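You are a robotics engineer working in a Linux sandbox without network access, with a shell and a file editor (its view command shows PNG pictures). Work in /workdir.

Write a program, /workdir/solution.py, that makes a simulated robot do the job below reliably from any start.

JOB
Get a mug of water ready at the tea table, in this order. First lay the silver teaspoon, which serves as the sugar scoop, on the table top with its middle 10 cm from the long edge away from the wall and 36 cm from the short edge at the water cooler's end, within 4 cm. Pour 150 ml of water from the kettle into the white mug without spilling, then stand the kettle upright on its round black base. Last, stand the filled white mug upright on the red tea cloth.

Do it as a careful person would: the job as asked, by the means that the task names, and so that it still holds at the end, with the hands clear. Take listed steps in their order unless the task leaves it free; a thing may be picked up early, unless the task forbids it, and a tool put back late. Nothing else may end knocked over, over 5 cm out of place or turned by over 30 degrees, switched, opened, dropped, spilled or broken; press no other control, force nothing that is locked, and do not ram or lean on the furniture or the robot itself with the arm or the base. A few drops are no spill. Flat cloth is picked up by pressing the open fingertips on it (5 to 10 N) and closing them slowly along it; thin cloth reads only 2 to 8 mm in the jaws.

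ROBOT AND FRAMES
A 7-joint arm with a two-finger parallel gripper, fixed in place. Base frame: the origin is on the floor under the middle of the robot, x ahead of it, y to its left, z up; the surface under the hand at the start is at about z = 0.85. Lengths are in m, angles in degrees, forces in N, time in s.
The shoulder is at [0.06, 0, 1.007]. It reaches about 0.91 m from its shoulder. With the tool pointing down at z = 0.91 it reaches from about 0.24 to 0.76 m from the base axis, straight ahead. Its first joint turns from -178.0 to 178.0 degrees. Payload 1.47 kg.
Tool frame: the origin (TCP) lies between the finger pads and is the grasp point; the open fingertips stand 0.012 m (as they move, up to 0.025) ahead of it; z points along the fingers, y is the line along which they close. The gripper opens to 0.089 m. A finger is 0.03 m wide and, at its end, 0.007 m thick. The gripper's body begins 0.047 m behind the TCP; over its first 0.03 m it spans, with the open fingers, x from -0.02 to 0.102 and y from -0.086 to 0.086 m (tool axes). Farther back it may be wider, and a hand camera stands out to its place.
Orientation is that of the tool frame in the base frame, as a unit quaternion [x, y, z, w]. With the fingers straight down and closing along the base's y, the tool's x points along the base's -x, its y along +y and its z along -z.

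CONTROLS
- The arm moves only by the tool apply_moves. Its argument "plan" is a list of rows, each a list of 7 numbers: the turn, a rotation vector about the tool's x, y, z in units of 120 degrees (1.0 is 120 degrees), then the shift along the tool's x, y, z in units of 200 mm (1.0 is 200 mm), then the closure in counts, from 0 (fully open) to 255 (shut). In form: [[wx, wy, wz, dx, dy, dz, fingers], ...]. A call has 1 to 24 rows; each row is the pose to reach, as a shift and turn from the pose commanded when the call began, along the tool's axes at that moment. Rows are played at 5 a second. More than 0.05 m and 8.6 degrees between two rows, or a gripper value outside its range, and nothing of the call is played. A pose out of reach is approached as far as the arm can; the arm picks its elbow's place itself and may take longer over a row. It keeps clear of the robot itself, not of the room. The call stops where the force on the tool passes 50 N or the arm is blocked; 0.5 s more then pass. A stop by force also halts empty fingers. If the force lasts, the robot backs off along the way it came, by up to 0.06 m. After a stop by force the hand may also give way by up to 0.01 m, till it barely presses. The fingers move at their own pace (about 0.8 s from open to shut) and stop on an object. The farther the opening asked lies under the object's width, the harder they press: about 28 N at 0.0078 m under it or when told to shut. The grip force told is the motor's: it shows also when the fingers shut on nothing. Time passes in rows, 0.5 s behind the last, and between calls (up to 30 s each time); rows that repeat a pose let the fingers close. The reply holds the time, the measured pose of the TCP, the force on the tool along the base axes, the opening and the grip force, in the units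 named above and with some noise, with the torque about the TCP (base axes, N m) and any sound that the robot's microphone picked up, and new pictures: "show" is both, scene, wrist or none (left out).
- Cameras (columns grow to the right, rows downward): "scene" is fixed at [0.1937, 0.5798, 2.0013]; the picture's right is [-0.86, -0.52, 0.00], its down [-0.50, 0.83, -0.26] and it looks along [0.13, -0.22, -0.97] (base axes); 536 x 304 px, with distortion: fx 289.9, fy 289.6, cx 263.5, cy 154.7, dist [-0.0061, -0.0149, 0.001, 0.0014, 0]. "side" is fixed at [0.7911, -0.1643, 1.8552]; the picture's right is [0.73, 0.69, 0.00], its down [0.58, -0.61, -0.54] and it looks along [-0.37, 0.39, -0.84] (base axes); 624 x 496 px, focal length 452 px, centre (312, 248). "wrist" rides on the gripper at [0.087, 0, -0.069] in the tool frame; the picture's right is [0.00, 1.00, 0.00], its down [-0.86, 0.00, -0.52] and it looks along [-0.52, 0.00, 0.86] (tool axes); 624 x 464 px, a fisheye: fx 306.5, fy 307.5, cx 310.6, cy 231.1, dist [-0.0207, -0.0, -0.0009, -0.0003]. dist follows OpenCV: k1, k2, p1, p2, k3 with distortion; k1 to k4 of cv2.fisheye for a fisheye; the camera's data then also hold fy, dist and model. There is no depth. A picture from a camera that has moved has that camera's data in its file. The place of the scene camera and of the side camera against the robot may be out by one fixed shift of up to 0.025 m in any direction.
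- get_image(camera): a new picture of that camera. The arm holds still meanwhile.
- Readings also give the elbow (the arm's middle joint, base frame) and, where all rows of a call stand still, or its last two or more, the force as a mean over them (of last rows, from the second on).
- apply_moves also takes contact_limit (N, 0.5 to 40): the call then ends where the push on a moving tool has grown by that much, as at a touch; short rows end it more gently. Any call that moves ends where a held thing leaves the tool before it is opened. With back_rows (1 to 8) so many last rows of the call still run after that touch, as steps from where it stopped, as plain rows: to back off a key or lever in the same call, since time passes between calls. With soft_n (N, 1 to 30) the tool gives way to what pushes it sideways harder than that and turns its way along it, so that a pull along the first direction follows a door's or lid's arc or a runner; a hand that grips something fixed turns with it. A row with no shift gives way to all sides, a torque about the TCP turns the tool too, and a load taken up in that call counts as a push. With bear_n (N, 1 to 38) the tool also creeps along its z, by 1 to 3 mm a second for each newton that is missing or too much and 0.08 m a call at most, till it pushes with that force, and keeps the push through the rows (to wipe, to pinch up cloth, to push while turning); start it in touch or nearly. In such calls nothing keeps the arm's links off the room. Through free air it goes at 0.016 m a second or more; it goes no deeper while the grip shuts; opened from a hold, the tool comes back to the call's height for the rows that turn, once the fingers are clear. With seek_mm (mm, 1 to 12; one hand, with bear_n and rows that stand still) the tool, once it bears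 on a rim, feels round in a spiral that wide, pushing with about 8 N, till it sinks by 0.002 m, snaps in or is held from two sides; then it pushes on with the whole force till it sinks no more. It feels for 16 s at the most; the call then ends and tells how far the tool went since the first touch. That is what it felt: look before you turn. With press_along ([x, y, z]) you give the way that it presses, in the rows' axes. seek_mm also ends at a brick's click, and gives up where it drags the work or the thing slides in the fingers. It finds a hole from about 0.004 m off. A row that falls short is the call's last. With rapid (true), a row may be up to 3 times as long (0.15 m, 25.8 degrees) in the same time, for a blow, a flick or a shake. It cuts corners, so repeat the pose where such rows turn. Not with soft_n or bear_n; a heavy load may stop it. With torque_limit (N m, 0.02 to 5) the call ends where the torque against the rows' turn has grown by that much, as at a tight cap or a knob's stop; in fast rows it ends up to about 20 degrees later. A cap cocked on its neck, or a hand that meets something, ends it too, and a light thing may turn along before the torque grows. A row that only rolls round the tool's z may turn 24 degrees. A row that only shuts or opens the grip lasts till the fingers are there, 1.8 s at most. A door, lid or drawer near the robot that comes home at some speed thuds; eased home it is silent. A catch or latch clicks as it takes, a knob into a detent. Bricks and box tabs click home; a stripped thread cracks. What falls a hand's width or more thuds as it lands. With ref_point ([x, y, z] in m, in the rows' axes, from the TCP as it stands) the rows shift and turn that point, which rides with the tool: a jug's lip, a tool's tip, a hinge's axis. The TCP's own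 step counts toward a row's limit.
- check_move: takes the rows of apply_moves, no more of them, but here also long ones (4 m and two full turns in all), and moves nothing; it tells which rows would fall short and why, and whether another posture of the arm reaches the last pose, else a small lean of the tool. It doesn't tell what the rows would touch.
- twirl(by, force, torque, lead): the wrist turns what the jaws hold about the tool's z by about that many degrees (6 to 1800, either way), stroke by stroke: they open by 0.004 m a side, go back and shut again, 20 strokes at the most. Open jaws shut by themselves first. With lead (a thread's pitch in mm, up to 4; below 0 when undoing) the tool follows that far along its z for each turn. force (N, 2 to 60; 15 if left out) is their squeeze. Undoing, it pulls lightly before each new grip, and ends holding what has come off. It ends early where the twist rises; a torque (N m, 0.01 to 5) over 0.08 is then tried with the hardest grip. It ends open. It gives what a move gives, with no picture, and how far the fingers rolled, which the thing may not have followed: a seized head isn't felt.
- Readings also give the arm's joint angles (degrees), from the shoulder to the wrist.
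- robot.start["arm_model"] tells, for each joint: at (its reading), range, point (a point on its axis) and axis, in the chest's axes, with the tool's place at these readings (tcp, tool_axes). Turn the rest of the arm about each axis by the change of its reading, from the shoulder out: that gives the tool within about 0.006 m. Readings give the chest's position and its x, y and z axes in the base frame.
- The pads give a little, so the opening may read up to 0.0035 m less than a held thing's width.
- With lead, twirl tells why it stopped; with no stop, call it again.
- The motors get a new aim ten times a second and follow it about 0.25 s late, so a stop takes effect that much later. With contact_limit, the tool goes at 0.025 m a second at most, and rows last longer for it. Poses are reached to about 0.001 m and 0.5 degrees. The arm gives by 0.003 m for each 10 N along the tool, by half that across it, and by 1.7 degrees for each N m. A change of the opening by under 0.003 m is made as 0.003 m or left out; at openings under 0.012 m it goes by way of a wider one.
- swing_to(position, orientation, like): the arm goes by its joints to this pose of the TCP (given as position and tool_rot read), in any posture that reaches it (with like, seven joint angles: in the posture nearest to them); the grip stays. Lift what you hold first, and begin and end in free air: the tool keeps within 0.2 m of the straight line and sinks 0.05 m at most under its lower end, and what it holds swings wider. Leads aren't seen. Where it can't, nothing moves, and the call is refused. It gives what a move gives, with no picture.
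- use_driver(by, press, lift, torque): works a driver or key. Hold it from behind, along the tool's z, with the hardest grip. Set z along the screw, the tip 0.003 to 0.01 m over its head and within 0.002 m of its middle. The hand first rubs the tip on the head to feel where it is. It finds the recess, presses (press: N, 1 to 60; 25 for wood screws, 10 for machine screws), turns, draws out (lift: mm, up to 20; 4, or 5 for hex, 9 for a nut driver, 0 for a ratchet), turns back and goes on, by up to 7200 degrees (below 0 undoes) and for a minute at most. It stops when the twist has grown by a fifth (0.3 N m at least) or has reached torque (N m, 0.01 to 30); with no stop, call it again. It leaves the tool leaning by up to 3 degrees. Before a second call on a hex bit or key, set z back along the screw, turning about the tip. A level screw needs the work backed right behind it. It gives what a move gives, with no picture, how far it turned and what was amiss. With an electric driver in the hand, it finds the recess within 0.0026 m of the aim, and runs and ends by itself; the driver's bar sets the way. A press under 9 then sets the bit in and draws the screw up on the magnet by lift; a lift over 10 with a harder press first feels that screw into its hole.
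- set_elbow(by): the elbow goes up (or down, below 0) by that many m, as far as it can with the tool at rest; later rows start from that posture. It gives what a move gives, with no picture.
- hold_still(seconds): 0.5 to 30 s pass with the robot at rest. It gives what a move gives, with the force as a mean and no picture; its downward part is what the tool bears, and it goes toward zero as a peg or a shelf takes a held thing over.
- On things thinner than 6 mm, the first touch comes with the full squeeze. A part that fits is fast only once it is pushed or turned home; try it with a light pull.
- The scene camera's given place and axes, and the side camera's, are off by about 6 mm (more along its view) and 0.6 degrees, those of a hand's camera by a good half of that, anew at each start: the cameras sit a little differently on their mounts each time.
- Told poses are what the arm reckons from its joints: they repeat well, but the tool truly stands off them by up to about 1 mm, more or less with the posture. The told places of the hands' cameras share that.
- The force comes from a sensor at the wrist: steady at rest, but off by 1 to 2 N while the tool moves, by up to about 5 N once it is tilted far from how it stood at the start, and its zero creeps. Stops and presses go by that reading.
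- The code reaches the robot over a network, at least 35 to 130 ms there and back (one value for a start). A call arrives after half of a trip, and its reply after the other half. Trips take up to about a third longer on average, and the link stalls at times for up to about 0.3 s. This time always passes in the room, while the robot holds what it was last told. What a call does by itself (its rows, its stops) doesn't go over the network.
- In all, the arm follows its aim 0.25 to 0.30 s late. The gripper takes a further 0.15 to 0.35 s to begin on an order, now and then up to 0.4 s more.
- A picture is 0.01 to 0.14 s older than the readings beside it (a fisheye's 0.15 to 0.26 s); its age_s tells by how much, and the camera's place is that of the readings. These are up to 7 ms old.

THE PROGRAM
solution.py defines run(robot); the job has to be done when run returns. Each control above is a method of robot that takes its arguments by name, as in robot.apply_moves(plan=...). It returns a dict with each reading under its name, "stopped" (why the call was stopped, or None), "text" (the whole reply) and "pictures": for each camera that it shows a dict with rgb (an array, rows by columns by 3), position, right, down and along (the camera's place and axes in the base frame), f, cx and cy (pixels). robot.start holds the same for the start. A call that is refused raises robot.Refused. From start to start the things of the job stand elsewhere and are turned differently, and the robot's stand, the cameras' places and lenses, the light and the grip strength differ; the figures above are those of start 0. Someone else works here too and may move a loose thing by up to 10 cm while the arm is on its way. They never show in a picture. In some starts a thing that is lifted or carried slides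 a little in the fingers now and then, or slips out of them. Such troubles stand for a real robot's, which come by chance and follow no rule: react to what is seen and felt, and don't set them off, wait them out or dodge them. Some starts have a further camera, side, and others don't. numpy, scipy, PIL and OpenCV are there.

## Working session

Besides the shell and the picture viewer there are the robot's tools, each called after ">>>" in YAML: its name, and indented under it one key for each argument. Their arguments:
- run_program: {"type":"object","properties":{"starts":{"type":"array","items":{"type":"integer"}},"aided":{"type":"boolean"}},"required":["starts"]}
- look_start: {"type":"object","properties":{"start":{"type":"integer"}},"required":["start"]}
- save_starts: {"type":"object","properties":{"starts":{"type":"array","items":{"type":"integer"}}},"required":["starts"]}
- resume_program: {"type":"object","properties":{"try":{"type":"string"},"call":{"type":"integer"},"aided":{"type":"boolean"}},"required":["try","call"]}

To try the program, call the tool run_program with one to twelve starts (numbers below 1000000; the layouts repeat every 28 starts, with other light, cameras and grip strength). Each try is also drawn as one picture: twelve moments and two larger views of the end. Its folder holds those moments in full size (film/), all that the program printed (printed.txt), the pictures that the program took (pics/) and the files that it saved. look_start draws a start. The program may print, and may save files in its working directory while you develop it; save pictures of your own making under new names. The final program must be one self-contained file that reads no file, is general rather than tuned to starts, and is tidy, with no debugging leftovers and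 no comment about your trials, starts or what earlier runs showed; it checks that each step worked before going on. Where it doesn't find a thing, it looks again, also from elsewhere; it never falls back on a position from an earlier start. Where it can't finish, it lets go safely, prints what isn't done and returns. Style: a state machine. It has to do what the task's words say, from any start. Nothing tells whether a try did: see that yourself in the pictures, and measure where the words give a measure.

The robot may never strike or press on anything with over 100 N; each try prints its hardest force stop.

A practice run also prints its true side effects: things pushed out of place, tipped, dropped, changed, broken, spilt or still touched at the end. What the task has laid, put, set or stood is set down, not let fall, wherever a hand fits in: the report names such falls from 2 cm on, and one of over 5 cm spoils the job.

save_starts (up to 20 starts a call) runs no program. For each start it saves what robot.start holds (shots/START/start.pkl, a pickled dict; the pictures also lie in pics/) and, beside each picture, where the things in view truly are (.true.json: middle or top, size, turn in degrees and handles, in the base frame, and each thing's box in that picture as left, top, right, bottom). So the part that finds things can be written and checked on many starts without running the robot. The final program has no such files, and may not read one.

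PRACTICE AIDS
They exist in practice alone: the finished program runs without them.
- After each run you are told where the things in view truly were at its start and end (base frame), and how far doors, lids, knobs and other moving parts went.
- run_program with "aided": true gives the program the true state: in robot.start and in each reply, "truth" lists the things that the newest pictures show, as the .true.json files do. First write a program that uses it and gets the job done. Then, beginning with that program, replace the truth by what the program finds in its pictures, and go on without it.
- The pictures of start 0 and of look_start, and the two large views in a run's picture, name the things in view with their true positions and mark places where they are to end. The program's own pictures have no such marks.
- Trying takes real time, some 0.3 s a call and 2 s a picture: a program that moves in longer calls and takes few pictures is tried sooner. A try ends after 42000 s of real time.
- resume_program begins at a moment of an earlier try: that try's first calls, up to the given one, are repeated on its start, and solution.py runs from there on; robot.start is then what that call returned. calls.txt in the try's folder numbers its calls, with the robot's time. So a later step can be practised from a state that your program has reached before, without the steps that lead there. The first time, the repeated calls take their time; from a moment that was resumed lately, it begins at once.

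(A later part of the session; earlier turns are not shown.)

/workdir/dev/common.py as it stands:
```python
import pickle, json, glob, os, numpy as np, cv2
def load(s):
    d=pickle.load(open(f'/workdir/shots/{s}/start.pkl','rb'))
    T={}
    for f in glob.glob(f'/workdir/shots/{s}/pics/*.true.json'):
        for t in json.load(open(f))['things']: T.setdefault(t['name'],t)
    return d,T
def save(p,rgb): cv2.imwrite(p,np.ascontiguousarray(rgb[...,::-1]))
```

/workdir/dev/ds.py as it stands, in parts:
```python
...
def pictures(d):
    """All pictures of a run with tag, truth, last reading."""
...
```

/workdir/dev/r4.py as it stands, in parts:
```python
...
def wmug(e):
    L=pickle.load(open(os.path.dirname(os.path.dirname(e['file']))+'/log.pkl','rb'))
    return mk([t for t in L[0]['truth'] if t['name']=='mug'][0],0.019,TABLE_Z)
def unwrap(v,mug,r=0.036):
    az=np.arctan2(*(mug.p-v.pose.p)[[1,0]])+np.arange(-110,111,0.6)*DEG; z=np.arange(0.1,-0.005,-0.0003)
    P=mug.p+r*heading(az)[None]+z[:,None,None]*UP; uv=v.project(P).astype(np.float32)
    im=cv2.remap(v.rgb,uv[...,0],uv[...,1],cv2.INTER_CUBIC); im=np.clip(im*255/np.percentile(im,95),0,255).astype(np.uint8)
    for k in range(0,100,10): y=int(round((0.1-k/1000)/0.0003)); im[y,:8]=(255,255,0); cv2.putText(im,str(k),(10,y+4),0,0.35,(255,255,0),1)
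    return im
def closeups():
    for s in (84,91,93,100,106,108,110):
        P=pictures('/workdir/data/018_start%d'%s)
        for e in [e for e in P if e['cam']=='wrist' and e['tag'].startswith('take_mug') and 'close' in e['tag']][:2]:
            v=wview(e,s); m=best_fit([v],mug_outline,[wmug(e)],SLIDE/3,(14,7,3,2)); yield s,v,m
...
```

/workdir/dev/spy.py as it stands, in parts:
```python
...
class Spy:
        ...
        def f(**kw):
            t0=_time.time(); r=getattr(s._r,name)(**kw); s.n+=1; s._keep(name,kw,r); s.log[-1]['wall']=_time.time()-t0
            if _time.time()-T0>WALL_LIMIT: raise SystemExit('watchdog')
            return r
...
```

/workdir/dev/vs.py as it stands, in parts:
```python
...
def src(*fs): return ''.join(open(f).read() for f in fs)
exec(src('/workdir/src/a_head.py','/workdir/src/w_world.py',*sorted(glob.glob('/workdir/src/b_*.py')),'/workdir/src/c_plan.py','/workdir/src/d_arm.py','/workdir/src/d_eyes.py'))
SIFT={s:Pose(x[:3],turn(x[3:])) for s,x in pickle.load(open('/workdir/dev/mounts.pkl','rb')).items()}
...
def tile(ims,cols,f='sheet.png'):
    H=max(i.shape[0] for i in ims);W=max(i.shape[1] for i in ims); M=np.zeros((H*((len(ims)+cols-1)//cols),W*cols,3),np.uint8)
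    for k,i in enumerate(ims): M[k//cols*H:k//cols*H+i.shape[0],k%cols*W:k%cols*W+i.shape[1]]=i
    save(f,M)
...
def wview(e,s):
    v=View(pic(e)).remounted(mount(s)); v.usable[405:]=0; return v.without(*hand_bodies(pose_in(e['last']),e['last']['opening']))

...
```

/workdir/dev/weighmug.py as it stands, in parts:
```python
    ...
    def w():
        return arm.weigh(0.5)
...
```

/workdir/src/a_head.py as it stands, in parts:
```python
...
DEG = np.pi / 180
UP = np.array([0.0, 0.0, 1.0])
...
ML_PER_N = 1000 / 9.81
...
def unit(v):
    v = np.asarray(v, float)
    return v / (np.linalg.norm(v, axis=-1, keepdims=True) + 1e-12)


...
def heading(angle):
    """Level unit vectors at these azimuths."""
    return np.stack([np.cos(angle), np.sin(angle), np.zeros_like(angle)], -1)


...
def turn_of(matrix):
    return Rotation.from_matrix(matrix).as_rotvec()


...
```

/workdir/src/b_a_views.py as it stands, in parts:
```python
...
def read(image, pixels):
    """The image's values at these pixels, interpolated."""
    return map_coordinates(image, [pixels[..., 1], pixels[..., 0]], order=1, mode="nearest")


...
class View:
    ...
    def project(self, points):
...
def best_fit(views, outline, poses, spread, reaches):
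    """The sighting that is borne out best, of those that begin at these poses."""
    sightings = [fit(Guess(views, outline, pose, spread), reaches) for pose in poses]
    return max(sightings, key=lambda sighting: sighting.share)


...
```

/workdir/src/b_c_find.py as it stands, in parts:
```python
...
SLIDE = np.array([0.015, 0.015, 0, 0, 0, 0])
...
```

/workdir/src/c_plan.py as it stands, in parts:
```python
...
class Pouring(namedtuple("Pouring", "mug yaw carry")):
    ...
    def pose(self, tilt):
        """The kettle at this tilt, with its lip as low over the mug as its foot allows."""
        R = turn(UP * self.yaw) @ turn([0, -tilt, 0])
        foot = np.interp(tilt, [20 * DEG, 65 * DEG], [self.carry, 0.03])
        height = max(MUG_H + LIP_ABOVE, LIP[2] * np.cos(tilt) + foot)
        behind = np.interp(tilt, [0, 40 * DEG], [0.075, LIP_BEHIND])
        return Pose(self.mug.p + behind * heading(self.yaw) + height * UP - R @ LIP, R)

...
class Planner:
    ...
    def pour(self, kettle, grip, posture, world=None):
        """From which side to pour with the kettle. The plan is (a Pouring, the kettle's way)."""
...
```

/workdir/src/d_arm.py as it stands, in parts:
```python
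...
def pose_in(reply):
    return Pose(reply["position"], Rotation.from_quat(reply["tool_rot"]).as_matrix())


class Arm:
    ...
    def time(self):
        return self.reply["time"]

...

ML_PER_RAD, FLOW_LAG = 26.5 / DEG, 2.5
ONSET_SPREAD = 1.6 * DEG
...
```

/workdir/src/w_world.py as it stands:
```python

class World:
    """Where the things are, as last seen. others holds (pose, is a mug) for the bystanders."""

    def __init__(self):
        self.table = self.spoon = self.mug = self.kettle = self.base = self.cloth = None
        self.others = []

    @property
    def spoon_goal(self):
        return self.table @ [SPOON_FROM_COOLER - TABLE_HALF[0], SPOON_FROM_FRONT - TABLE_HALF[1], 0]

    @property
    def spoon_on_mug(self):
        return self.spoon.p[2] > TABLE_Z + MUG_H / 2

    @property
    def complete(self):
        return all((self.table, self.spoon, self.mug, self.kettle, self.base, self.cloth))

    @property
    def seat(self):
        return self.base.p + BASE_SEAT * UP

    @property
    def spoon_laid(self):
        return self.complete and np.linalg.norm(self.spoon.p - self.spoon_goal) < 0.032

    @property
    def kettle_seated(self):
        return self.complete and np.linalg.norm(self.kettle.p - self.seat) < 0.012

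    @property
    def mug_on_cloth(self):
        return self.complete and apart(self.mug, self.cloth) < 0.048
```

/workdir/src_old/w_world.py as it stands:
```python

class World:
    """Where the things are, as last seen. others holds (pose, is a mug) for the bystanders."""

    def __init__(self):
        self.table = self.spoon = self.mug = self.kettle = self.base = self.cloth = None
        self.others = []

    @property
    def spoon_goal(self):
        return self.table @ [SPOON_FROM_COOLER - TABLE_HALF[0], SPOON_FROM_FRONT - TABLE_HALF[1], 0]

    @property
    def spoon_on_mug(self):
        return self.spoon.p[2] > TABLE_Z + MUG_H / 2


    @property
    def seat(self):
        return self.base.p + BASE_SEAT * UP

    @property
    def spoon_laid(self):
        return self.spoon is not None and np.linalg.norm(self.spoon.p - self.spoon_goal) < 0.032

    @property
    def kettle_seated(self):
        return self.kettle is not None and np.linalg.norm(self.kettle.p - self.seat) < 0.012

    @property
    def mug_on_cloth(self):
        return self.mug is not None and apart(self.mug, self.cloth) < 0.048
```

View /workdir/dev/sheet.png

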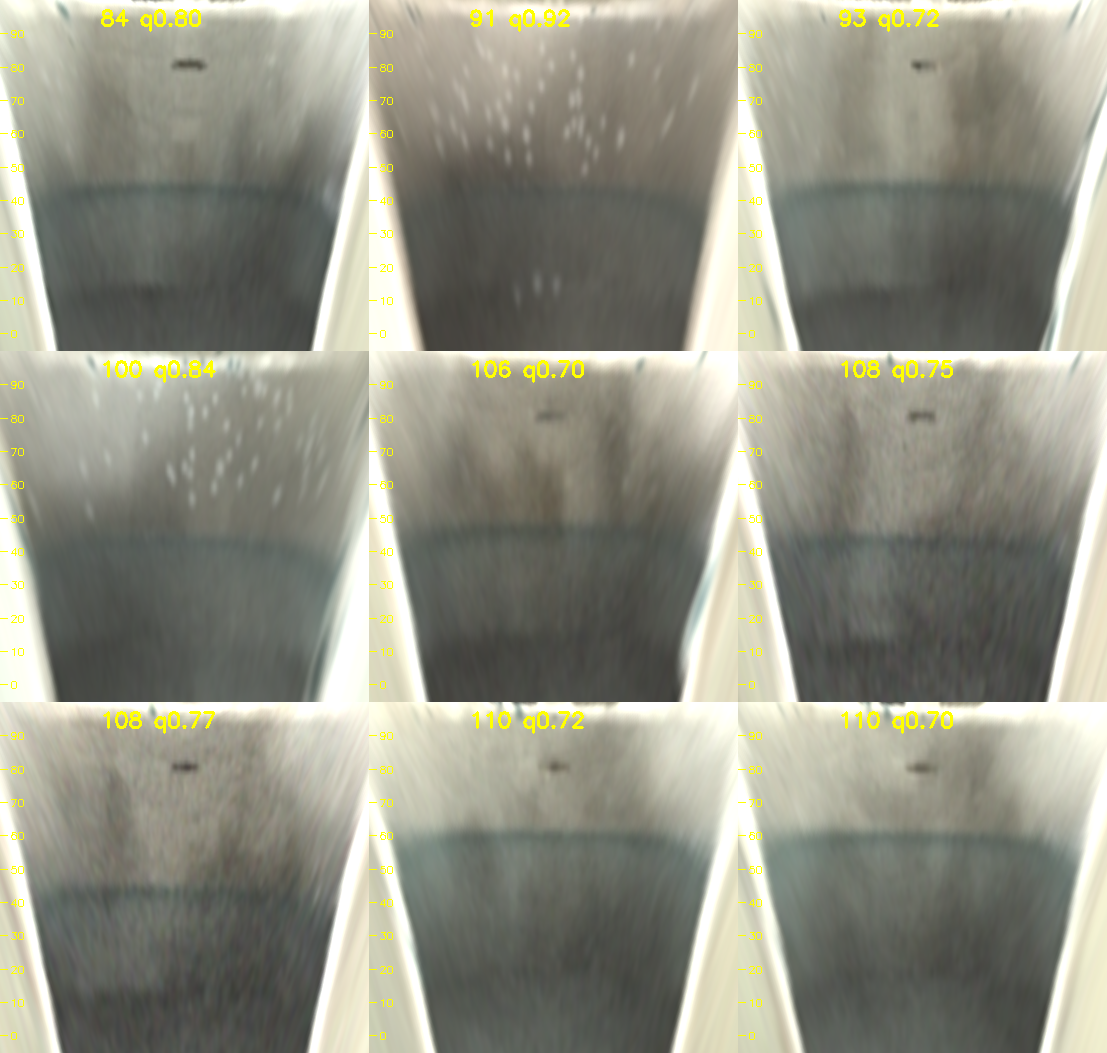

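```bash
cd /workdir/dev; cat > r5.py <<'E'
from r4 import *
def level_scores(v,mug,r,cue,zs,span=80):
    az=np.arctan2(*(mug.p-v.pose.p)[[1,0]])+np.arange(-span,span+1,4)*DEG
    P=mug.p+r*heading(az)[None]+zs[:,None,None]*UP
    return read(cue,v.project(P))
zs=np.arange(0.015,0.085,0.00025)
for s,v,m in closeups():
    rgb=v.rgb; cue=np.log((rgb[...,1]+rgb[...,2]+8)/2/(rgb[...,0]+4)); g=np.log(rgb.mean(2)+4); out=[]
    for c,sg in((cue,-1),(g,1)):
        best=[]
        for r in np.arange(0.031,0.038,0.00025):
            pr=level_scores(v,m.pose,r,c,zs,100).mean(1); d=sg*(pr[12:]-pr[:-12]); best.append((d.max(),r,zs[6+d.argmax()]))
        b=max(best); f=[x for x in best if abs(x[1]-0.035)<1e-5][0]; out.append('%.3f r%.1f z%.1f | r35: %.1f'%(b[0],b[1]*1e3,b[2]*1e3,f[2]*1e3))
    print(s,*out,sep='   ')
ims=[]
for s in (84,91,93,100,106,108):
    P=pictures('/workdir/data/018_start%d'%s)
    e=[e for e in P if e['cam']=='wrist' and e['tag'].startswith('take_spoon') and 'close' in e['tag']][0]
    v=wview(e,s); m=best_fit([v],mug_outline,[wmug(e)],SLIDE/3,(14,7,3,2)); ims.append(unwrap(v,m.pose,0.035))
tile(ims,3,'sheet.png')
for s in (84,85,86,91,93,96,97,100,106,108,110):
    L=pickle.load(open('/workdir/data/018_start%d/log.pkl'%s,'rb')); i0=[i for i,e in enumerate(L) if 'meter' in e['tag']]
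    def up(e):
        if 'position' not in e or e['gripper_force']<10 or not 0.016<e['opening']<0.045 or e['kw'].get('contact_limit'): return False
        return pose_in(e).R[2,0]>0.8 and e['contact_force'][2]<-8
    a=[(e['time'],-e['contact_force'][2]) for e in L[:i0[0]] if up(e)][-4:]; b=[(e['time'],-e['contact_force'][2]) for e in L[i0[-1]:] if up(e)][:4]
    print(s,a,b)
E
python3 r5.py
```

```text
84   0.042 r34.2 z48.5 | r35: 47.0   0.109 r33.8 z49.5 | r35: 46.8
91   0.036 r33.8 z49.3 | r35: 47.0   0.071 r31.0 z66.3 | r35: 59.3
93   0.041 r34.8 z48.0 | r35: 47.5   0.118 r35.0 z47.3 | r35: 47.3
100   0.039 r34.2 z48.5 | r35: 47.0   0.052 r31.0 z68.3 | r35: 46.3
106   0.040 r35.0 z50.5 | r35: 50.5   0.078 r34.8 z50.5 | r35: 50.0
108   0.039 r35.2 z46.8 | r35: 47.3   0.101 r36.0 z44.8 | r35: 46.8
108   0.040 r34.8 z47.5 | r35: 47.0   0.102 r35.5 z45.8 | r35: 46.5
110   0.052 r34.5 z64.3 | r35: 63.3   0.165 r34.8 z63.5 | r35: 63.3
110   0.053 r34.8 z63.3 | r35: 62.8   0.163 r34.5 z63.8 | r35: 62.8
84 [(79.2, 12.6), (83.7, 12.2), (87.6, 12.4), (92.6, 12.4)] [(120.6, 10.9), (126.0, 11.1), (130.0, 10.8), (134.7, 10.9)]
85 [(143.4, 13.8), (148.4, 13.9), (153.0, 13.7), (158.7, 13.5)] [(187.6, 11.6), (193.2, 12.2), (197.4, 12.5), (200.2, 12.5)]
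86 [(84.4, 12.3), (86.5, 12.5), (92.2, 12.3), (98.6, 12.5)] [(131.4, 10.7), (138.2, 10.9), (139.8, 10.8)]
91 [(79.0, 12.9), (83.1, 12.8), (86.9, 13.2), (93.3, 12.8)] [(119.4, 10.7), (125.3, 11.1), (130.6, 11.4), (133.3, 11.3)]
93 [(81.3, 12.7), (83.4, 13.0), (87.7, 12.8), (91.8, 12.5)] [(126.4, 11.5), (131.9, 11.3), (137.5, 10.8), (139.1, 11.5)]
96 [(77.2, 13.1), (79.3, 12.7), (84.2, 13.2), (88.0, 13.0)] [(115.6, 11.3)]
97 [(195.9, 13.4), (200.8, 12.8), (205.6, 13.3), (209.9, 13.6)] [(242.8, 11.7), (248.6, 11.7), (252.8, 11.4), (257.2, 11.4)]
100 [(72.2, 14.6), (74.2, 14.7), (80.7, 14.9), (86.9, 14.8)] [(121.3, 12.3), (126.0, 12.9), (130.0, 12.9), (134.0, 13.2)]
106 [(78.2, 14.1), (80.3, 13.3), (86.5, 12.9)] [(115.0, 11.7), (121.0, 11.6), (123.1, 11.6)]
108 [(78.6, 12.6), (80.7, 12.9), (84.9, 12.6), (88.8, 13.6)] [(115.3, 11.2), (119.8, 11.3), (124.6, 11.0), (126.1, 10.8)]
110 [(138.4, 11.4), (144.1, 12.8), (149.1, 13.1), (152.2, 13.0)] [(177.9, 11.5), (180.8, 11.0), (185.4, 11.6), (189.7, 12.2)]
```

View /workdir/dev/sheet.png

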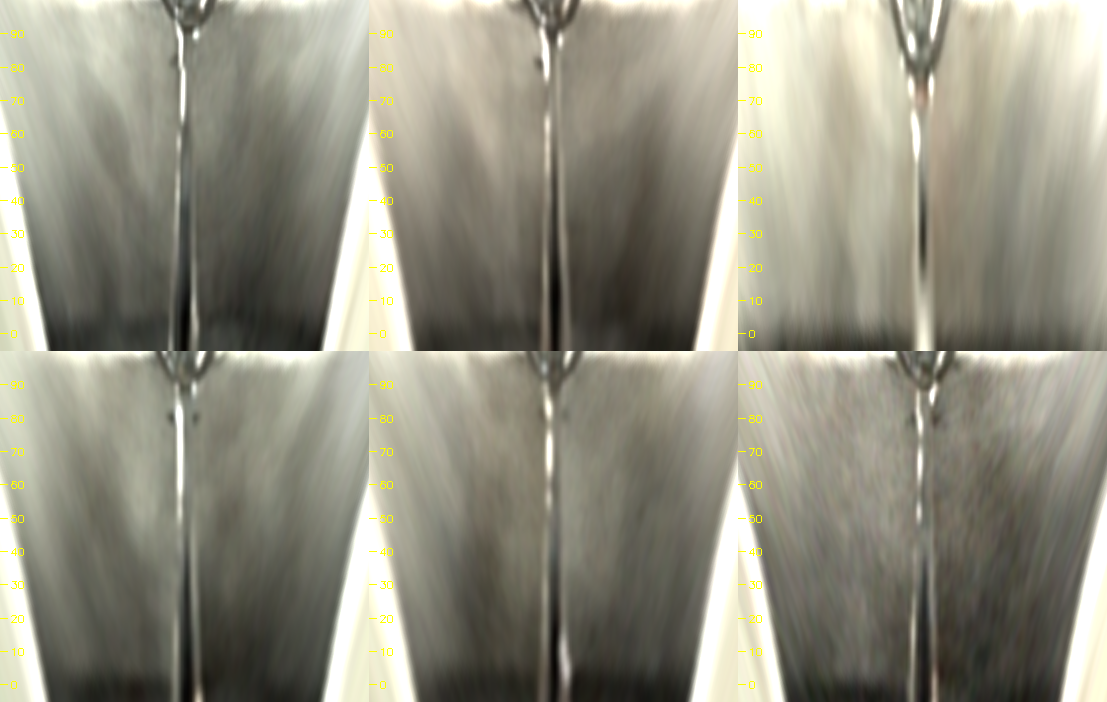

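```bash
cd /workdir/data; for s in 84 85 86 91 93 96 97 100 106 108 110; do echo "== $s $(grep -E 'MOST|poured|weight.*slope' 018_start$s/printed.txt | tr -s ' ' | tr '\n' ' ')"; grep '^   m t' 018_start$s/printed.txt | awk '{printf "%s/%s/%s/%s ", substr($2,2), $4,$6,$8} END{print ""}'; done
```

```text
== 84 MOST_PENDING 75  weight 12.72 slope 7  poured 150 onset 76.4 
101.60/76.63/76.9/12.350 102.70/76.63/76.9/12.280 104.70/78.27/78.6/12.190 105.70/78.27/78.6/12.060 107.80/79.97/79.7/11.750 108.80/79.97/79.7/11.620 110.70/81.38/81.9/11.160 111.70/81.38/81.9/11.110 112.80/81.38/81.9/11.000 113.80/81.38/81.9/10.960 
== 85 MOST_PENDING 75  weight 13.57 slope 7  weight 13.31 slope 7  poured 148 onset 74.2 
167.90/74.02/74.2/13.720 169.00/74.02/74.2/13.640 171.20/76.16/76.4/13.460 172.30/76.16/76.4/13.360 173.40/76.16/76.4/13.250 175.60/77.69/78.0/12.970 176.70/77.69/78.0/12.850 178.50/79.17/79.1/12.440 179.70/79.17/79.1/12.310 180.70/79.17/79.1/12.240 
== 86 MOST_PENDING 120  weight 12.62 slope 25  poured 149 onset 76.8 
112.10/78.28/77.5/12.420 113.20/78.28/77.5/12.330 116.30/82.18/81.3/11.790 117.50/82.18/81.9/11.620 119.40/83.49/82.5/11.360 120.60/83.49/82.5/11.250 122.50/83.97/83.0/11.170 123.70/83.97/83.0/11.100 
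== 91 MOST_PENDING 120  weight 13.05 slope 7  poured 151 onset 75.2 
102.50/76.89/75.8/12.820 103.70/76.89/75.8/12.770 106.20/80.46/79.1/12.340 107.30/80.46/79.1/12.120 109.20/82.27/80.3/11.810 110.30/82.27/80.3/11.680 111.40/82.27/80.3/11.560 112.50/82.27/80.3/11.490 
== 93 MOST_PENDING 75  weight 13.15 slope 7  poured 162 onset 74.8 
102.80/74.52/74.7/12.860 103.90/74.52/74.7/12.850 106.00/77.35/76.9/12.580 107.10/77.35/76.9/12.460 108.20/77.35/76.9/12.330 110.30/79.38/78.6/12.100 111.30/79.38/78.6/11.960 112.40/79.38/79.1/11.880 114.30/80.67/80.2/11.640 115.40/80.67/80.2/11.520 116.50/80.67/80.2/11.480 118.40/81.16/80.8/11.340 119.50/81.16/80.8/11.230 
== 96 MOST_PENDING 120  weight 13.28 slope 7  poured 152 onset 74.3 
101.50/76.08/75.8/13.120 102.50/76.08/75.8/12.920 103.60/76.08/75.8/12.780 105.70/78.54/78.6/12.020 106.70/78.54/78.6/11.820 107.80/78.54/78.6/11.660 108.80/78.54/78.6/11.540 
== 97 MOST_PENDING 120  weight 13.75 slope 25  poured 152 onset 72.5 
224.80/73.89/74.2/13.590 226.00/73.89/74.2/13.580 229.30/78.10/78.0/12.650 230.40/78.10/77.4/12.440 232.70/80.43/80.2/11.970 233.90/80.43/80.2/11.790 235.00/80.43/80.2/11.640 
== 100 MOST_PENDING 75  weight 13.14 slope 7  poured 157 onset 74.8 
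99.80/74.95/75.3/14.070 100.80/74.95/75.3/13.970 102.90/76.05/75.8/13.890 103.90/76.05/75.8/13.840 106.00/78.41/78.6/13.550 107.00/78.41/78.6/13.290 108.90/78.67/78.6/13.300 110.00/78.67/78.6/13.250 111.80/79.42/79.1/13.020 112.90/79.42/79.1/12.940 
== 106 MOST_PENDING 120  weight 13.26 slope 7  poured 150 onset 74.4 
99.10/76.56/76.4/12.810 100.20/76.56/76.4/12.620 103.10/78.68/79.1/11.970 104.20/78.68/78.6/11.830 106.20/79.63/79.7/11.760 107.30/79.63/79.7/11.640 
== 108 MOST_PENDING 120  weight 13.47 slope 7  poured 153 onset 73.6 
100.00/75.26/74.7/12.540 101.00/75.26/74.7/12.450 103.30/78.89/78.6/11.820 104.30/78.89/78.6/11.580 106.20/79.56/78.6/11.610 107.20/79.56/78.6/11.500 108.30/79.56/78.6/11.400 
== 110 MOST_PENDING 120  weight 13.54 slope 7  weight 11.97 slope 7  poured 149 onset 79.3 
165.30/81.12/80.7/11.990 166.40/81.12/80.7/11.640 168.30/81.38/81.3/11.300 169.30/81.38/81.3/11.200 170.40/81.38/81.3/11.110 
```

```bash
cd /workdir/dev; cat > m2.py <<'E'
from vs import *
import re
LEVEL={84:47,91:47,93:47.5,100:47,106:50.5,108:47.1,110:63.1}
def run_data(d):
    L=pickle.load(open(d+'/log.pkl','rb')); idx=[i for i,e in enumerate(L) if 'meter' in e['tag']]
    M=[l.split() for l in open(d+'/printed.txt') if l.startswith('   m t')]
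    E=[L[i] for i in idx]; R0=pose_in(E[0]).R
    ang=[np.linalg.norm(turn_of(pose_in(e).R@R0.T))/DEG for e in E]
    sign=turn_of(pose_in(E[-2]).R@R0.T); ang=[turn_of(pose_in(e).R@R0.T)@unit(sign)/DEG for e in E]
    off=float(M[-1][3])-ang[-2]; ang=np.array(ang)+off
    true_off=np.mean([float(m[5])-float(m[3]) for m in M])
    T=[E[0]['time']-1];A=[ang[0]];W=[];moved=False
    for i,e in enumerate(E):
        if e['call']=='apply_moves':
            rows=4 if i==len(E)-1 else int(np.ceil(abs(ang[i]-ang[i-1])/1.5-0.02))
            T+=[e['time']-0.5-0.2*rows,e['time']-0.5]; A+=[A[-1],ang[i+1] if i+1<len(E) else ang[i]]; moved=True
            if __name__=='__main__' and len(sys.argv)>1: print(e['time']-E[i-1]['time'],rows)
        else: W.append((e['time'],-e['mean force'][2],moved)); moved=False
    wt=float(re.findall(r'weight ([\d.]+) slope',open(d+'/printed.txt').read())[-1])
    return dict(T=np.array(T),A=np.array(A),W=W,true_off=true_off,wt=wt)
def sim(r,G,k,al,th0,lag,dt=0.04):
    t=np.arange(r['T'][0],r['T'][-1]+1.5,dt); a=np.interp(t-lag,r['T'],r['A']); g=0;out=[]
    for x in a:
        p=G*(x-th0)-g; g+=dt*k*(max(p,0)/50)**al; out.append(g)
    return t,np.array(out)
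if __name__=='__main__':
    S=[84,85,86,91,93,96,97,100,106,108,110]; D=[run_data('/workdir/data/018_start%d'%s) for s in S]
    def res(x,fix,show=False):
        G,k,al,lag,bias=[fix.get(i,v) for i,v in enumerate(x[:5])]; out=[]
        for s,r,th in zip(S,D,x[5:]):
            t,g=sim(r,G,k,al,th,lag); w=np.array(r['W']); gw=np.array([g[(t>a-0.5)&(t<=a)].mean() for a in w[:,0]])
            m=(np.diff(gw)+np.diff(w[:,1])*ML_PER_N); mv=w[1:,2]>0; out+=list(m/np.where(mv,18,2))
            lv=(LEVEL[s]-4)*3.848+bias if s in LEVEL else np.nan
            if s in LEVEL: out.append((g[-1]-lv)/4)
            if show: print(s,'onset %.1f true %.1f wt %.2f total %.0f (last w %.0f) level %.0f'%(th,th+r['true_off'],r['wt'],g[-1],gw[-1],lv),'rest',m[~mv].round(0),'mv',m[mv].round(0))
        return np.r_[out,(x[4])/6,(x[3]-0.3)/0.08,1e-3*x[:3]]
    for fix in({},{2:1},{2:1.5},{2:2.5}):
        o=least_squares(res,np.r_[26,12,1.5,0.3,0,[73.]*11],args=(fix,),loss='soft_l1',diff_step=1e-3); print(fix,o.x[:5].round(2),'cost %.1f'%o.cost)
        if not fix: res(o.x,fix,True); J=o.jac; print('sd',np.sqrt(np.diag(np.linalg.inv(J.T@J)))[:5].round(2))
E
python3 m2.py; python3 - <<'E'
import pickle
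L=pickle.load(open('/workdir/data/018_start96/log.pkl','rb'))
for e in L:
    if 'meter' in e['tag']: print(e['n'],e['call'],e['time'],[l for l in e['text'].split('\n') if 'force' in l or 'heard' in l])
E
```

```text
{} [29.14  7.81  1.84  0.3  -2.01] cost 45.6
84 onset 74.3 true 74.6 wt 12.72 total 164 (last w 160) level 163 rest [-1. -3. -1. 10. -0.  3.] mv [-11.  14.  -0. -13.]
85 onset 72.1 true 72.2 wt 13.31 total 166 (last w 160) level nan rest [-1.  5. -1. -0.  1.  1.] mv [ 16.  12.  -0. -17.]
86 onset 76.2 true 75.3 wt 12.62 total 188 (last w 184) level nan rest [-2.  8.  4.  2.] mv [ 9.  8.  7. 11.]
91 onset 75.4 true 73.8 wt 13.05 total 162 (last w 158) level 163 rest [ 4. -4.  2. -2.  0.] mv [ 1. 10.  1.]
93 onset 74.2 true 73.9 wt 13.15 total 166 (last w 163) level 165 rest [-0.  1. -4. -1.  2. -1.  4. -5.] mv [ 1. -5.  8. -2. -1.]
96 onset 71.3 true 71.2 wt 13.28 total 168 (last w 163) level nan rest [-0.  0. -3. -3. -4.] mv [ 41. -32.]
97 onset 73.1 true 72.9 wt 13.75 total 168 (last w 161) level nan rest [ 2. -2.  2. -3.] mv [-45. -43.   2.]
100 onset 72.6 true 72.6 wt 13.14 total 164 (last w 156) level 163 rest [-1.  3. -9.  2. -1.] mv [-33.  11.   9.  21. -10.]
106 onset 72.0 true 72.0 wt 13.26 total 176 (last w 169) level 177 rest [ 0.  3. -0.] mv [  4. -15.  21.]
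108 onset 72.6 true 71.9 wt 13.47 total 164 (last w 159) level 164 rest [ 1. -3. -1. -2.] mv [ 4. -3. 32.]
110 onset 72.2 true 72.0 wt 11.97 total 225 (last w 220) level 225 rest [ 1.  1. -0.] mv [18.  0.]
sd [1.36 4.68 0.4  0.07 5.02]
{2: 1} [28.4  18.97  0.    0.23 -5.33] cost 48.5
{2: 1.5} [28.82 12.02 -0.    0.28 -2.95] cost 45.9
{2: 2.5} [29.4   2.53 -0.    0.33 -1.3 ] cost 46.3
51 hold_still 98.7 ['contact_force: [-0.1, 0.8, -13.0]', 'mean force: [-0.07, 0.74, -13.14]', 'gripper_force: 22.3']
52 apply_moves 100.5 ['contact_force: [0.2, 0.5, -13.2]', 'gripper_force: 21.9']
53 hold_still 101.5 ['contact_force: [0.3, 0.6, -13.1]', 'mean force: [0.32, 0.67, -13.12]', 'gripper_force: 22.8']
54 hold_still 102.5 ['contact_force: [0.3, 0.7, -12.8]', 'mean force: [0.32, 0.65, -12.92]', 'gripper_force: 22.1']
55 hold_still 103.6 ['contact_force: [0.2, 0.7, -12.8]', 'mean force: [0.32, 0.66, -12.78]', 'gripper_force: 21.9']
56 apply_moves 104.6 ['contact_force: [0.4, 0.5, -12.2]', 'gripper_force: 21.9']
57 hold_still 105.7 ['contact_force: [0.3, 0.6, -11.9]', 'mean force: [0.38, 0.29, -12.02]', 'gripper_force: 21.8']
58 hold_still 106.7 ['contact_force: [0.2, 0.4, -11.7]', 'mean force: [0.32, 0.33, -11.82]', 'gripper_force: 22.0']
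59 hold_still 107.8 ['contact_force: [0.3, 0.3, -11.5]', 'mean force: [0.31, 0.36, -11.66]', 'gripper_force: 21.9']
60 hold_still 108.8 ['contact_force: [0.3, 0.2, -11.6]', 'mean force: [0.3, 0.34, -11.54]', 'gripper_force: 21.9']
61 apply_moves 110.3 ['contact_force: [0.4, 0.5, -11.7]', 'gripper_force: 22.1']/workdir/dev/m2.py:24: RuntimeWarning: overflow encountered in scalar power
  p=G*(x-th0)-g; g+=dt*k*(max(p,0)/50)**al; out.append(g)
numpy/lib/_function_base_impl.py:1518: RuntimeWarning: invalid value encountered in subtract
  a = op(a[slice1], a[slice2])
```

```bash
cd /workdir/dev; cat > m3.py <<'E'
import pickle,glob,numpy as np
X=[];G=[];H=[]
for d in sorted(glob.glob('/workdir/data/018*')):
    try: L=pickle.load(open(d+'/log.pkl','rb'))
    except: continue
    E=[e for e in L if 'meter' in e['tag']]
    for a,b in zip(E,E[1:]):
        if a['call']==b['call']=='hold_still':
            s=(b['mean force'][2]-a['mean force'][2])/(b['time']-a['time']); X+=[(s,e['contact_force'][2]-e['mean force'][2]) for e in(a,b)]; H.append(b['time']-a['time'])
    if E: G.append(E[-1]['time']-E[-2]['time'])
    R=[e for e in L if e['call']=='hold_still']
    print(d[-4:],[(e['kw']['seconds'],round(e['time']-L[e['n']-1].get('time',np.nan),1)) for e in R[:3]+R[-3:]])
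X=np.array(X); print(len(X),'centre',X[:,0]@X[:,1]/(X[:,0]@X[:,0]),'sd',X[:,1].std(),'hold',np.mean(H),'back',np.round(G,1))
E
python3 m3.py; cat m1.py
```

```text
t100 [(1, nan), (1.5, 2.0), (0.5, nan), (0.5, 1.1), (0.5, 1.0), (0.5, 1.1)]
t106 [(1, nan), (1.5, 2.1), (0.5, nan), (0.5, 1.1), (0.5, 1.1), (0.5, 1.1)]
t108 [(1, nan), (1.5, 2.1), (0.5, nan), (0.5, 1.0), (0.5, 1.1), (0.5, 1.1)]
t110 [(1, nan), (1.5, 2.0), (1, nan), (0.5, 1.1), (0.5, 1.1), (0.5, 1.0)]
rt84 [(1, nan), (1.5, 2.1), (0.5, nan), (0.5, 1.0), (0.5, 1.0), (0.5, 1.1)]
rt85 [(1, nan), (1.5, 2.1), (1, nan), (0.5, 1.0), (0.5, 1.2), (0.5, 1.0)]
rt86 [(1, nan), (1.5, 2.1), (0.5, nan), (0.5, 1.2), (0.5, 1.1), (0.5, 1.2)]
rt91 [(1, nan), (1.5, 2.1), (0.5, nan), (0.5, 1.1), (0.5, 1.0), (0.5, 1.1)]
rt93 [(1, nan), (1.5, 2.1), (0.5, nan), (0.5, 1.0), (0.5, 1.1), (0.5, 1.1)]
rt96 [(1, nan), (1.5, 2.1), (0.5, nan), (0.5, 1.0), (0.5, 1.1), (0.5, 1.0)]
rt97 [(1, nan), (1, nan), (1.5, 2.1), (0.5, 1.1), (0.5, 1.2), (0.5, 1.1)]
106 centre 0.4896413653979127 sd 0.10456303489420594 hold 1.083018867924528 back [2.4 1.6 1.6 1.5 1.4 1.6 1.4 1.5 1.4 1.5 1.7]
from vs import *
def trial(seed,law,verbose=False,slip=0):
    r=np.random.default_rng(seed); on=(77+1.3*r.normal())*DEG; S=26.5/DEG*(1+.05*r.normal()); st=dict(t=0,tilt=71.5*DEG,P=0,b=0,rw=0,q=0); sd=r.uniform(.05,.2)
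    def adv(dt):
        W=[]
        for i in range(int(round(dt/.05))):
            E=max(S*(st['tilt']-on)-st['P'],0); q=law(E); st['q']=max(q,st['q']); st['P']+=q*.05; st['t']+=.05; st['rw']+=.012*r.normal()*.05**.5; W.append(st['P'])
        return np.mean(W)
    def weigh(): adv(.05); P=adv(1.0); return -P/ML_PER_N+st['b']+st['rw']+.012*r.normal()
    load=weigh(); m=Meter(st['tilt'],77*DEG,st['t'],load); cmd=st['tilt']; n=0
    while m.poured(STOP_LAG+.5)<150 and st['t']<90:
        step=m.next_step(150)
        if step:
            rows=int(np.ceil(step/(1.5*DEG))); adv(.3)
            for i in range(rows): st['tilt']+=step/rows; adv(.2)
            adv(.25); cmd+=step; st['b']=sd*r.normal(); m.tilted(st['t'],cmd); n+=1
            if n==3: st['tilt']+=slip*DEG
        for _ in range(2 if step else 1):
            load=weigh(); m.weighed(st['t'],load)
            if verbose: print('%.1f tilt %.1f P %.0f est %.0f pend %.0f'%(st['t'],cmd/DEG,st['P'],m.poured(),m.pending.mean()))
    adv(.35); return st['P'],m.poured(STOP_LAG),st['t'],st['q'],n
if __name__=='__main__':
    trial(0,lambda E:E/2.5,True)
    for name,law,slip in(('lin',lambda E:E/2.5,0),('lin1.8',lambda E:E/1.8,0),('lin3.5',lambda E:E/3.5,0),('weir',lambda E:E**1.5/18,0),('slip+',lambda E:E/2.5,2),('slip-',lambda E:E/2.5,-2)):
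        R=np.array([trial(s,law,False,slip) for s in range(14)]); print(name,R.mean(0).round(1),R.std(0).round(1),R[:,0].min().round(),R[:,0].max().round())
```

```bash
cd /workdir/dev; sed -i 's/(t>a-0.5)&(t<=a)/(t>a-1.0)\&(t<=a)/; s/for fix in({},{2:1},{2:1.5},{2:2.5})/for fix in({},{2:1.5})/; s/if not fix: res/if fix: res/; s/; J=o.jac.*$//' m2.py; python3 m2.py 2>/dev/null
```

```text
{} [28.33  4.51  2.32  0.23 -5.73] cost 46.3
{2: 1.5} [28.11 13.03  0.    0.14 -6.14] cost 47.5
84 onset 74.8 true 75.1 wt 12.72 total 160 (last w 156) level 159 rest [-1. -2. -0. 10. -1.  3.] mv [-12.  14.  -1. -15.]
85 onset 72.5 true 72.6 wt 13.31 total 163 (last w 157) level nan rest [-1.  5. -1. -0.  1.  1.] mv [ 16.  11.  -1. -18.]
86 onset 76.5 true 75.7 wt 12.62 total 184 (last w 180) level nan rest [-1. 10.  4.  1.] mv [ 9.  4.  7. 10.]
91 onset 75.8 true 74.2 wt 13.05 total 158 (last w 154) level 159 rest [ 4. -4.  2. -2. -0.] mv [ 0.  8. -0.]
93 onset 74.6 true 74.3 wt 13.15 total 162 (last w 158) level 161 rest [-1.  1. -4. -1.  2. -1.  3. -5.] mv [ 0. -5.  6. -3. -2.]
96 onset 71.9 true 71.8 wt 13.28 total 159 (last w 154) level nan rest [-0.  0. -2. -3. -4.] mv [ 35. -35.]
97 onset 73.6 true 73.4 wt 13.75 total 163 (last w 155) level nan rest [ 1. -1.  2. -4.] mv [-46. -46.   0.]
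100 onset 73.0 true 73.0 wt 13.14 total 160 (last w 152) level 159 rest [-1.  3. -8.  2. -1.] mv [-33.  10.   7.  21. -11.]
106 onset 72.4 true 72.5 wt 13.26 total 172 (last w 165) level 173 rest [ 1.  3. -0.] mv [  1. -17.  20.]
108 onset 73.0 true 72.4 wt 13.47 total 159 (last w 154) level 160 rest [ 1. -2. -1. -3.] mv [ 3. -7. 32.]
110 onset 72.6 true 72.4 wt 11.97 total 220 (last w 215) level 221 rest [ 3.  1. -1.] mv [9. 2.]
```

```bash
cd /workdir; cp -r src src_018; python3 - <<'E'
s=open('src/d_arm.py').read()
i=s.index('ML_PER_RAD, FLOW_LAG')
s=s[:i]+'''ML_PER_RAD = 28.3 / DEG
WEIR = 0.036
ONSET_SPREAD = 1.4 * DEG
MOST_PENDING, LEAD_ML = 110.0, 32.0
WEIGHING_TIME, STOP_LAG = 1.0, 0.4


def onset_tilt(weight):
    """The tilt at which a kettle of this weight begins to pour."""
    return 73.4 * DEG - 0.8 * (weight - 13.2) * ML_PER_N / ML_PER_RAD


class Meter:
    """Reckons the water poured, with a cloud of guesses that the weighings thin out.

    Tilting lifts water above the lip. This pending water runs out as over a weir, at a rate of
    WEIR * pending ** 1.5. Two weighings with no move between them tell well what ran out meanwhile;
    across a move they tell it only roughly. Amounts are in ml.
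    """

    def __init__(self, tilt, onset, time, load):
        self.tilt, self.time, self.load, self.weighings = tilt, time, load, 2
        self.random = np.random.default_rng(0)
        gain, weir, late = self.random.standard_normal((3, 20000))
        self.gain, self.weir = ML_PER_RAD * (1 + 0.04 * gain), WEIR * np.exp(0.12 * weir)
        self.pending = self.gain * (tilt - onset - ONSET_SPREAD * late)
        self.gone, self.gone_before = np.zeros((2, len(gain)))

    def outflow(self, time):
        """The water that runs out from the last event until this time."""
        pending = np.maximum(self.pending, 0)
        return pending - pending / (1 + self.weir * np.sqrt(pending) * (time - self.time) / 2) ** 2

    def poured(self, time):
        return np.mean(self.gone + self.outflow(time))

    def wait(self, time):
        out = self.outflow(time)
        self.pending, self.gone, self.time = self.pending - out, self.gone + out, time

    def tilted(self, time, tilt):
        self.wait(time)
        slips = 2 * self.random.standard_t(2, len(self.gain))
        self.pending += self.gain * (tilt - self.tilt) + slips
        self.tilt, self.weighings = tilt, 0

    def weighed(self, time, load):
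        self.wait(time)
        miss = self.gone - self.gone_before - (self.load - load) * ML_PER_N
        odds = (1 + (miss / (2.5 if self.weighings else 19)) ** 2 / 5) ** -3
        keep = self.random.choice(len(odds), len(odds), p=odds / odds.sum())
        self.gain, self.weir, self.pending, self.gone = (
            part[keep] for part in (self.gain, self.weir, self.pending, self.gone))
        self.pending += 0.4 * self.random.standard_t(2, len(keep))
        self.gone_before, self.load, self.weighings = self.gone, load, self.weighings + 1

    def next_step(self, wanted):
        """How much farther to tilt now, for a gentle stream that ends at the wanted amount."""
        lacking = wanted + LEAD_ML - np.mean(self.gone + self.pending)
        most = min(MOST_PENDING, wanted + LEAD_ML)
        safe = most - np.percentile(self.pending, 95)
        worth_it = self.weighings > 1 and lacking > LEAD_ML / 2 and safe > min(lacking, 0.45 * most)
        return min(lacking, safe) / ML_PER_RAD if worth_it else 0.0

    def time_to_stop(self, wanted, now):
        """In how many seconds to tilt back, or None if there is time for another weighing."""
        waits = np.arange(0, WEIGHING_TIME + 0.25, 0.1)
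        return next((wait for wait in waits if self.poured(now + wait + STOP_LAG) >= wanted), None)
'''
open('src/d_arm.py','w').write(s)
E
cat > dev/m1.py <<'E'
from vs import *
import vs
def trial(seed,al=1.5,k=13,slip=0,wanted=150,verbose=False,osd=1.2):
    r=np.random.default_rng(seed); on=(73.4+osd*r.normal())*DEG; S=28.3/DEG*(1+.03*r.normal()); st=dict(t=0,tilt=68*DEG,P=0,b=0,rw=0,q=0); sd=r.uniform(.08,.22); k*=np.exp(.08*r.normal()); lat=r.uniform(.04,.15)
    def adv(T,dth=0):
        W=[]; n=max(1,int(round(T/.025))); dt=T/n
        for i in range(n):
            st['tilt']+=dth/n; E=max(S*(st['tilt']-on)-st['P'],0); q=k*(E/50)**al; st['q']=max(q,st['q']); st['P']+=q*dt; st['t']+=dt; st['rw']+=.012*r.normal()*dt**.5; W.append(st['P'])
        return np.mean(W)
    def weigh(): adv(lat); P=adv(1.0); return -P/ML_PER_N+st['b']+st['rw']+.015*r.standard_t(4)
    load=weigh(); m=Meter(st['tilt'],73.4*DEG,st['t']-.5,load); cmd=st['tilt']; n=0
    while (wait:=m.time_to_stop(wanted,st['t'])) is None and st['t']<90:
        step=m.next_step(wanted)
        if step:
            rows=int(np.ceil(step/(1.5*DEG))); adv(lat+.22); adv(.2*rows,step); adv(.28); cmd+=step; st['b']=sd*r.normal(); m.tilted(st['t']-.3-.1*rows,cmd); n+=1
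            if n==2: st['tilt']+=slip*DEG
        load=weigh(); m.weighed(st['t']-.5,load)
        if verbose: print('%.1f tilt %.1f P %.0f est %.0f pend %.0f'%(st['t'],cmd/DEG,st['P'],m.poured(st['t']),m.pending.mean()))
    est=m.poured(st['t']+wait+STOP_LAG); adv(wait+lat+.25); adv(.8,-12*DEG); return st['P'],est,st['t'],st['q'],n
def report(name,N=40,**k):
    R=np.array([trial(s,**k) for s in range(N)]); print(name,R.mean(0).round(1),R.std(0).round(1),R[:,0].min().round(),R[:,0].max().round(),'maxq %.0f'%R[:,3].max(),flush=True)
if __name__=='__main__':
    trial(0,verbose=True)
    for mp,ld in((80,25),(110,20),(110,32),(140,20),(140,32)):
        vs.MOST_PENDING,vs.LEAD_ML=mp,ld; report((mp,ld))
    vs.MOST_PENDING,vs.LEAD_ML=110,32
    report('al2.3',al=2.3,k=5.5); report('al1',al=1,k=19); report('slip+',slip=1.5); report('slip-',slip=-1.5); report('wide',osd=2.5); report('top',wanted=25)
E
cd dev; time python3 m1.py
```

```text
3.9 tilt 75.0 P 11 est 11 pend 19
5.0 tilt 75.0 P 17 est 31 pend 32
7.2 tilt 77.3 P 53 est 72 pend 65
8.3 tilt 77.3 P 66 est 89 pend 49
10.5 tilt 79.1 P 104 est 126 pend 62
11.6 tilt 79.1 P 117 est 142 pend 47
(80, 25) [147.9 150.2  20.8  19.8   4.8] [12.3  0.1  2.1  1.6  0.6] 123.0 172.0 maxq 24
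(110, 20) [144.4 150.1  16.2  29.8   3.3] [11.4  0.1  1.6  3.1  0.5] 117.0 172.0 maxq 38
(110, 32) [144.8 150.3  14.6  29.8   3.4] [11.8  0.2  1.6  3.1  0.5] 120.0 171.0 maxq 38
(140, 20) [139.8 150.2  14.2  39.3   2.4] [13.9  0.1  1.5  4.7  0.5] 104.0 173.0 maxq 50
(140, 32) [139.8 150.4  12.2  40.8   2.4] [13.9  0.5  1.2  4.4  0.5] 108.0 173.0 maxq 50
al2.3 [144.5 150.4  15.5  32.4   3.7] [12.7  0.3  1.3  3.7  0.6] 114.0 172.0 maxq 41
al1 [144.3 150.4  13.9  28.2   3.2] [11.4  0.3  1.6  3.2  0.5] 118.0 170.0 maxq 38
slip+ [161.  151.3  13.3  47.2   3. ] [14.9  1.6  1.3  5.7  0.2] 126.0 192.0 maxq 61
slip- [142.1 150.6  16.6  29.9   4.1] [16.5  0.9  1.6  3.1  0.5] 111.0 176.0 maxq 38
wide [144.  150.4  14.6  33.8   3.3] [12.5  0.5  2.6  9.6  1. ] 115.0 169.0 maxq 68
top [28.6 28.2 11.2 10.   2.8] [13.5  3.4  2.7  3.6  1. ] 0.0 57.0 maxq 17
real	0m18.484s
user	0m18.536s
sys	0m0.076s
```

```bash
cd /workdir/dev; python3 - <<'E'
import pickle,glob,numpy as np
seqs=[]
for d in sorted(glob.glob('/workdir/data/01[34]*')):
    try: L=pickle.load(open(d+'/log.pkl','rb'))
    except: continue
    cur=[]
    for e in L:
        if e['call']=='hold_still' and e['kw']['seconds']==0.5 and 'mean force' in e: cur.append(e['mean force'])
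        else:
            if len(cur)>3: seqs.append(np.array(cur)); print(d[-4:],np.array(cur)[:,2])
            cur=[]
for d in sorted(glob.glob('/workdir/data/018*')):
    try: L=pickle.load(open(d+'/log.pkl','rb'))
    except: continue
    cur=[]
    for e in L:
        if e['call']=='hold_still' and 'meter' in e['tag']: cur.append(e['mean force'][:2]+[np.nan])
        else:
            if len(cur)>1: seqs.append(np.array(cur))
            cur=[]
for lag in(1,2,3,5):
    D=np.vstack([s[lag:]-s[:-lag] for s in seqs if len(s)>lag]); print(lag,len(D),np.sqrt(np.nanmean(D**2,0)).round(3),(1.48*np.nanmedian(np.abs(D),0)).round(3))
E
sed -i 's/worth_it = self.weighings > 1 and/worth_it = self.weighings >= LEAST_WEIGHINGS and/; s/^WEIGHING_TIME, STOP_LAG = 1.0, 0.4/WEIGHING_TIME, LEAST_WEIGHINGS, STOP_LAG = 1.0, 4, 0.4/; s/= tilt, time, load, 2$/= tilt, time, load, LEAST_WEIGHINGS/' ../src/d_arm.py
cat > m4.py <<'E'
from m1 import *
for mp,ld,n in((110,20,4),(110,20,6),(110,12,6),(110,12,9),(140,20,6),(140,12,6),(170,15,6),(80,15,6)):
    vs.MOST_PENDING,vs.LEAD_ML,vs.LEAST_WEIGHINGS=mp,ld,n; report((mp,ld,n),60)
E
python3 m4.py
```

```text
rt57 [-12.16 -12.2  -12.19 -12.2  -12.21 -12.24 -12.25]
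rt65 [-12.86 -12.86 -12.88 -12.88 -12.9  -12.9  -12.93]
rt66 [-13.27 -13.28 -13.28 -13.25 -13.26 -13.27 -13.27]
rt68 [-12.37 -12.34 -12.4  -12.41 -12.37 -12.42 -12.39]
1 77 [0.028 0.025 0.025] [0.015 0.03  0.015]
2 35 [0.036 0.033 0.028] [0.03 0.03 0.03]
3 19 [0.037 0.026 0.032] [0.044 0.03  0.03 ]
5 8 [0.033 0.024 0.051] [0.037 0.03  0.074]
(110, 20, 4) [144.1 150.2  18.7  32.5   2.9] [8.8 0.1 2.  2.5 0.4] 127.0 165.0 maxq 38
(110, 20, 6) [144.  150.2  21.7  32.7   2.7] [7.8 0.2 2.8 2.6 0.5] 127.0 164.0 maxq 40
(110, 12, 6) [144.  150.1  24.6  32.2   2.6] [7.9 0.1 3.1 2.9 0.5] 128.0 166.0 maxq 40
(110, 12, 9) [143.9 150.1  28.5  32.2   2.5] [8.8 0.1 4.5 3.7 0.5] 122.0 173.0 maxq 41
(140, 20, 6) [139.5 150.2  17.6  37.4   2.1] [9.6 0.1 1.9 6.9 0.3] 115.0 162.0 maxq 53
(140, 12, 6) [139.7 150.1  20.6  35.9   2.1] [9.6 0.  2.1 7.  0.3] 115.0 162.0 maxq 53
(170, 15, 6) [137.2 150.1  18.   39.6   2. ] [9.8 0.1 2.2 9.7 0.3] 113.0 161.0 maxq 62
(80, 15, 6) [147.2 150.1  29.9  21.4   3.7] [6.2 0.1 3.6 1.6 0.5] 134.0 163.0 maxq 25
```

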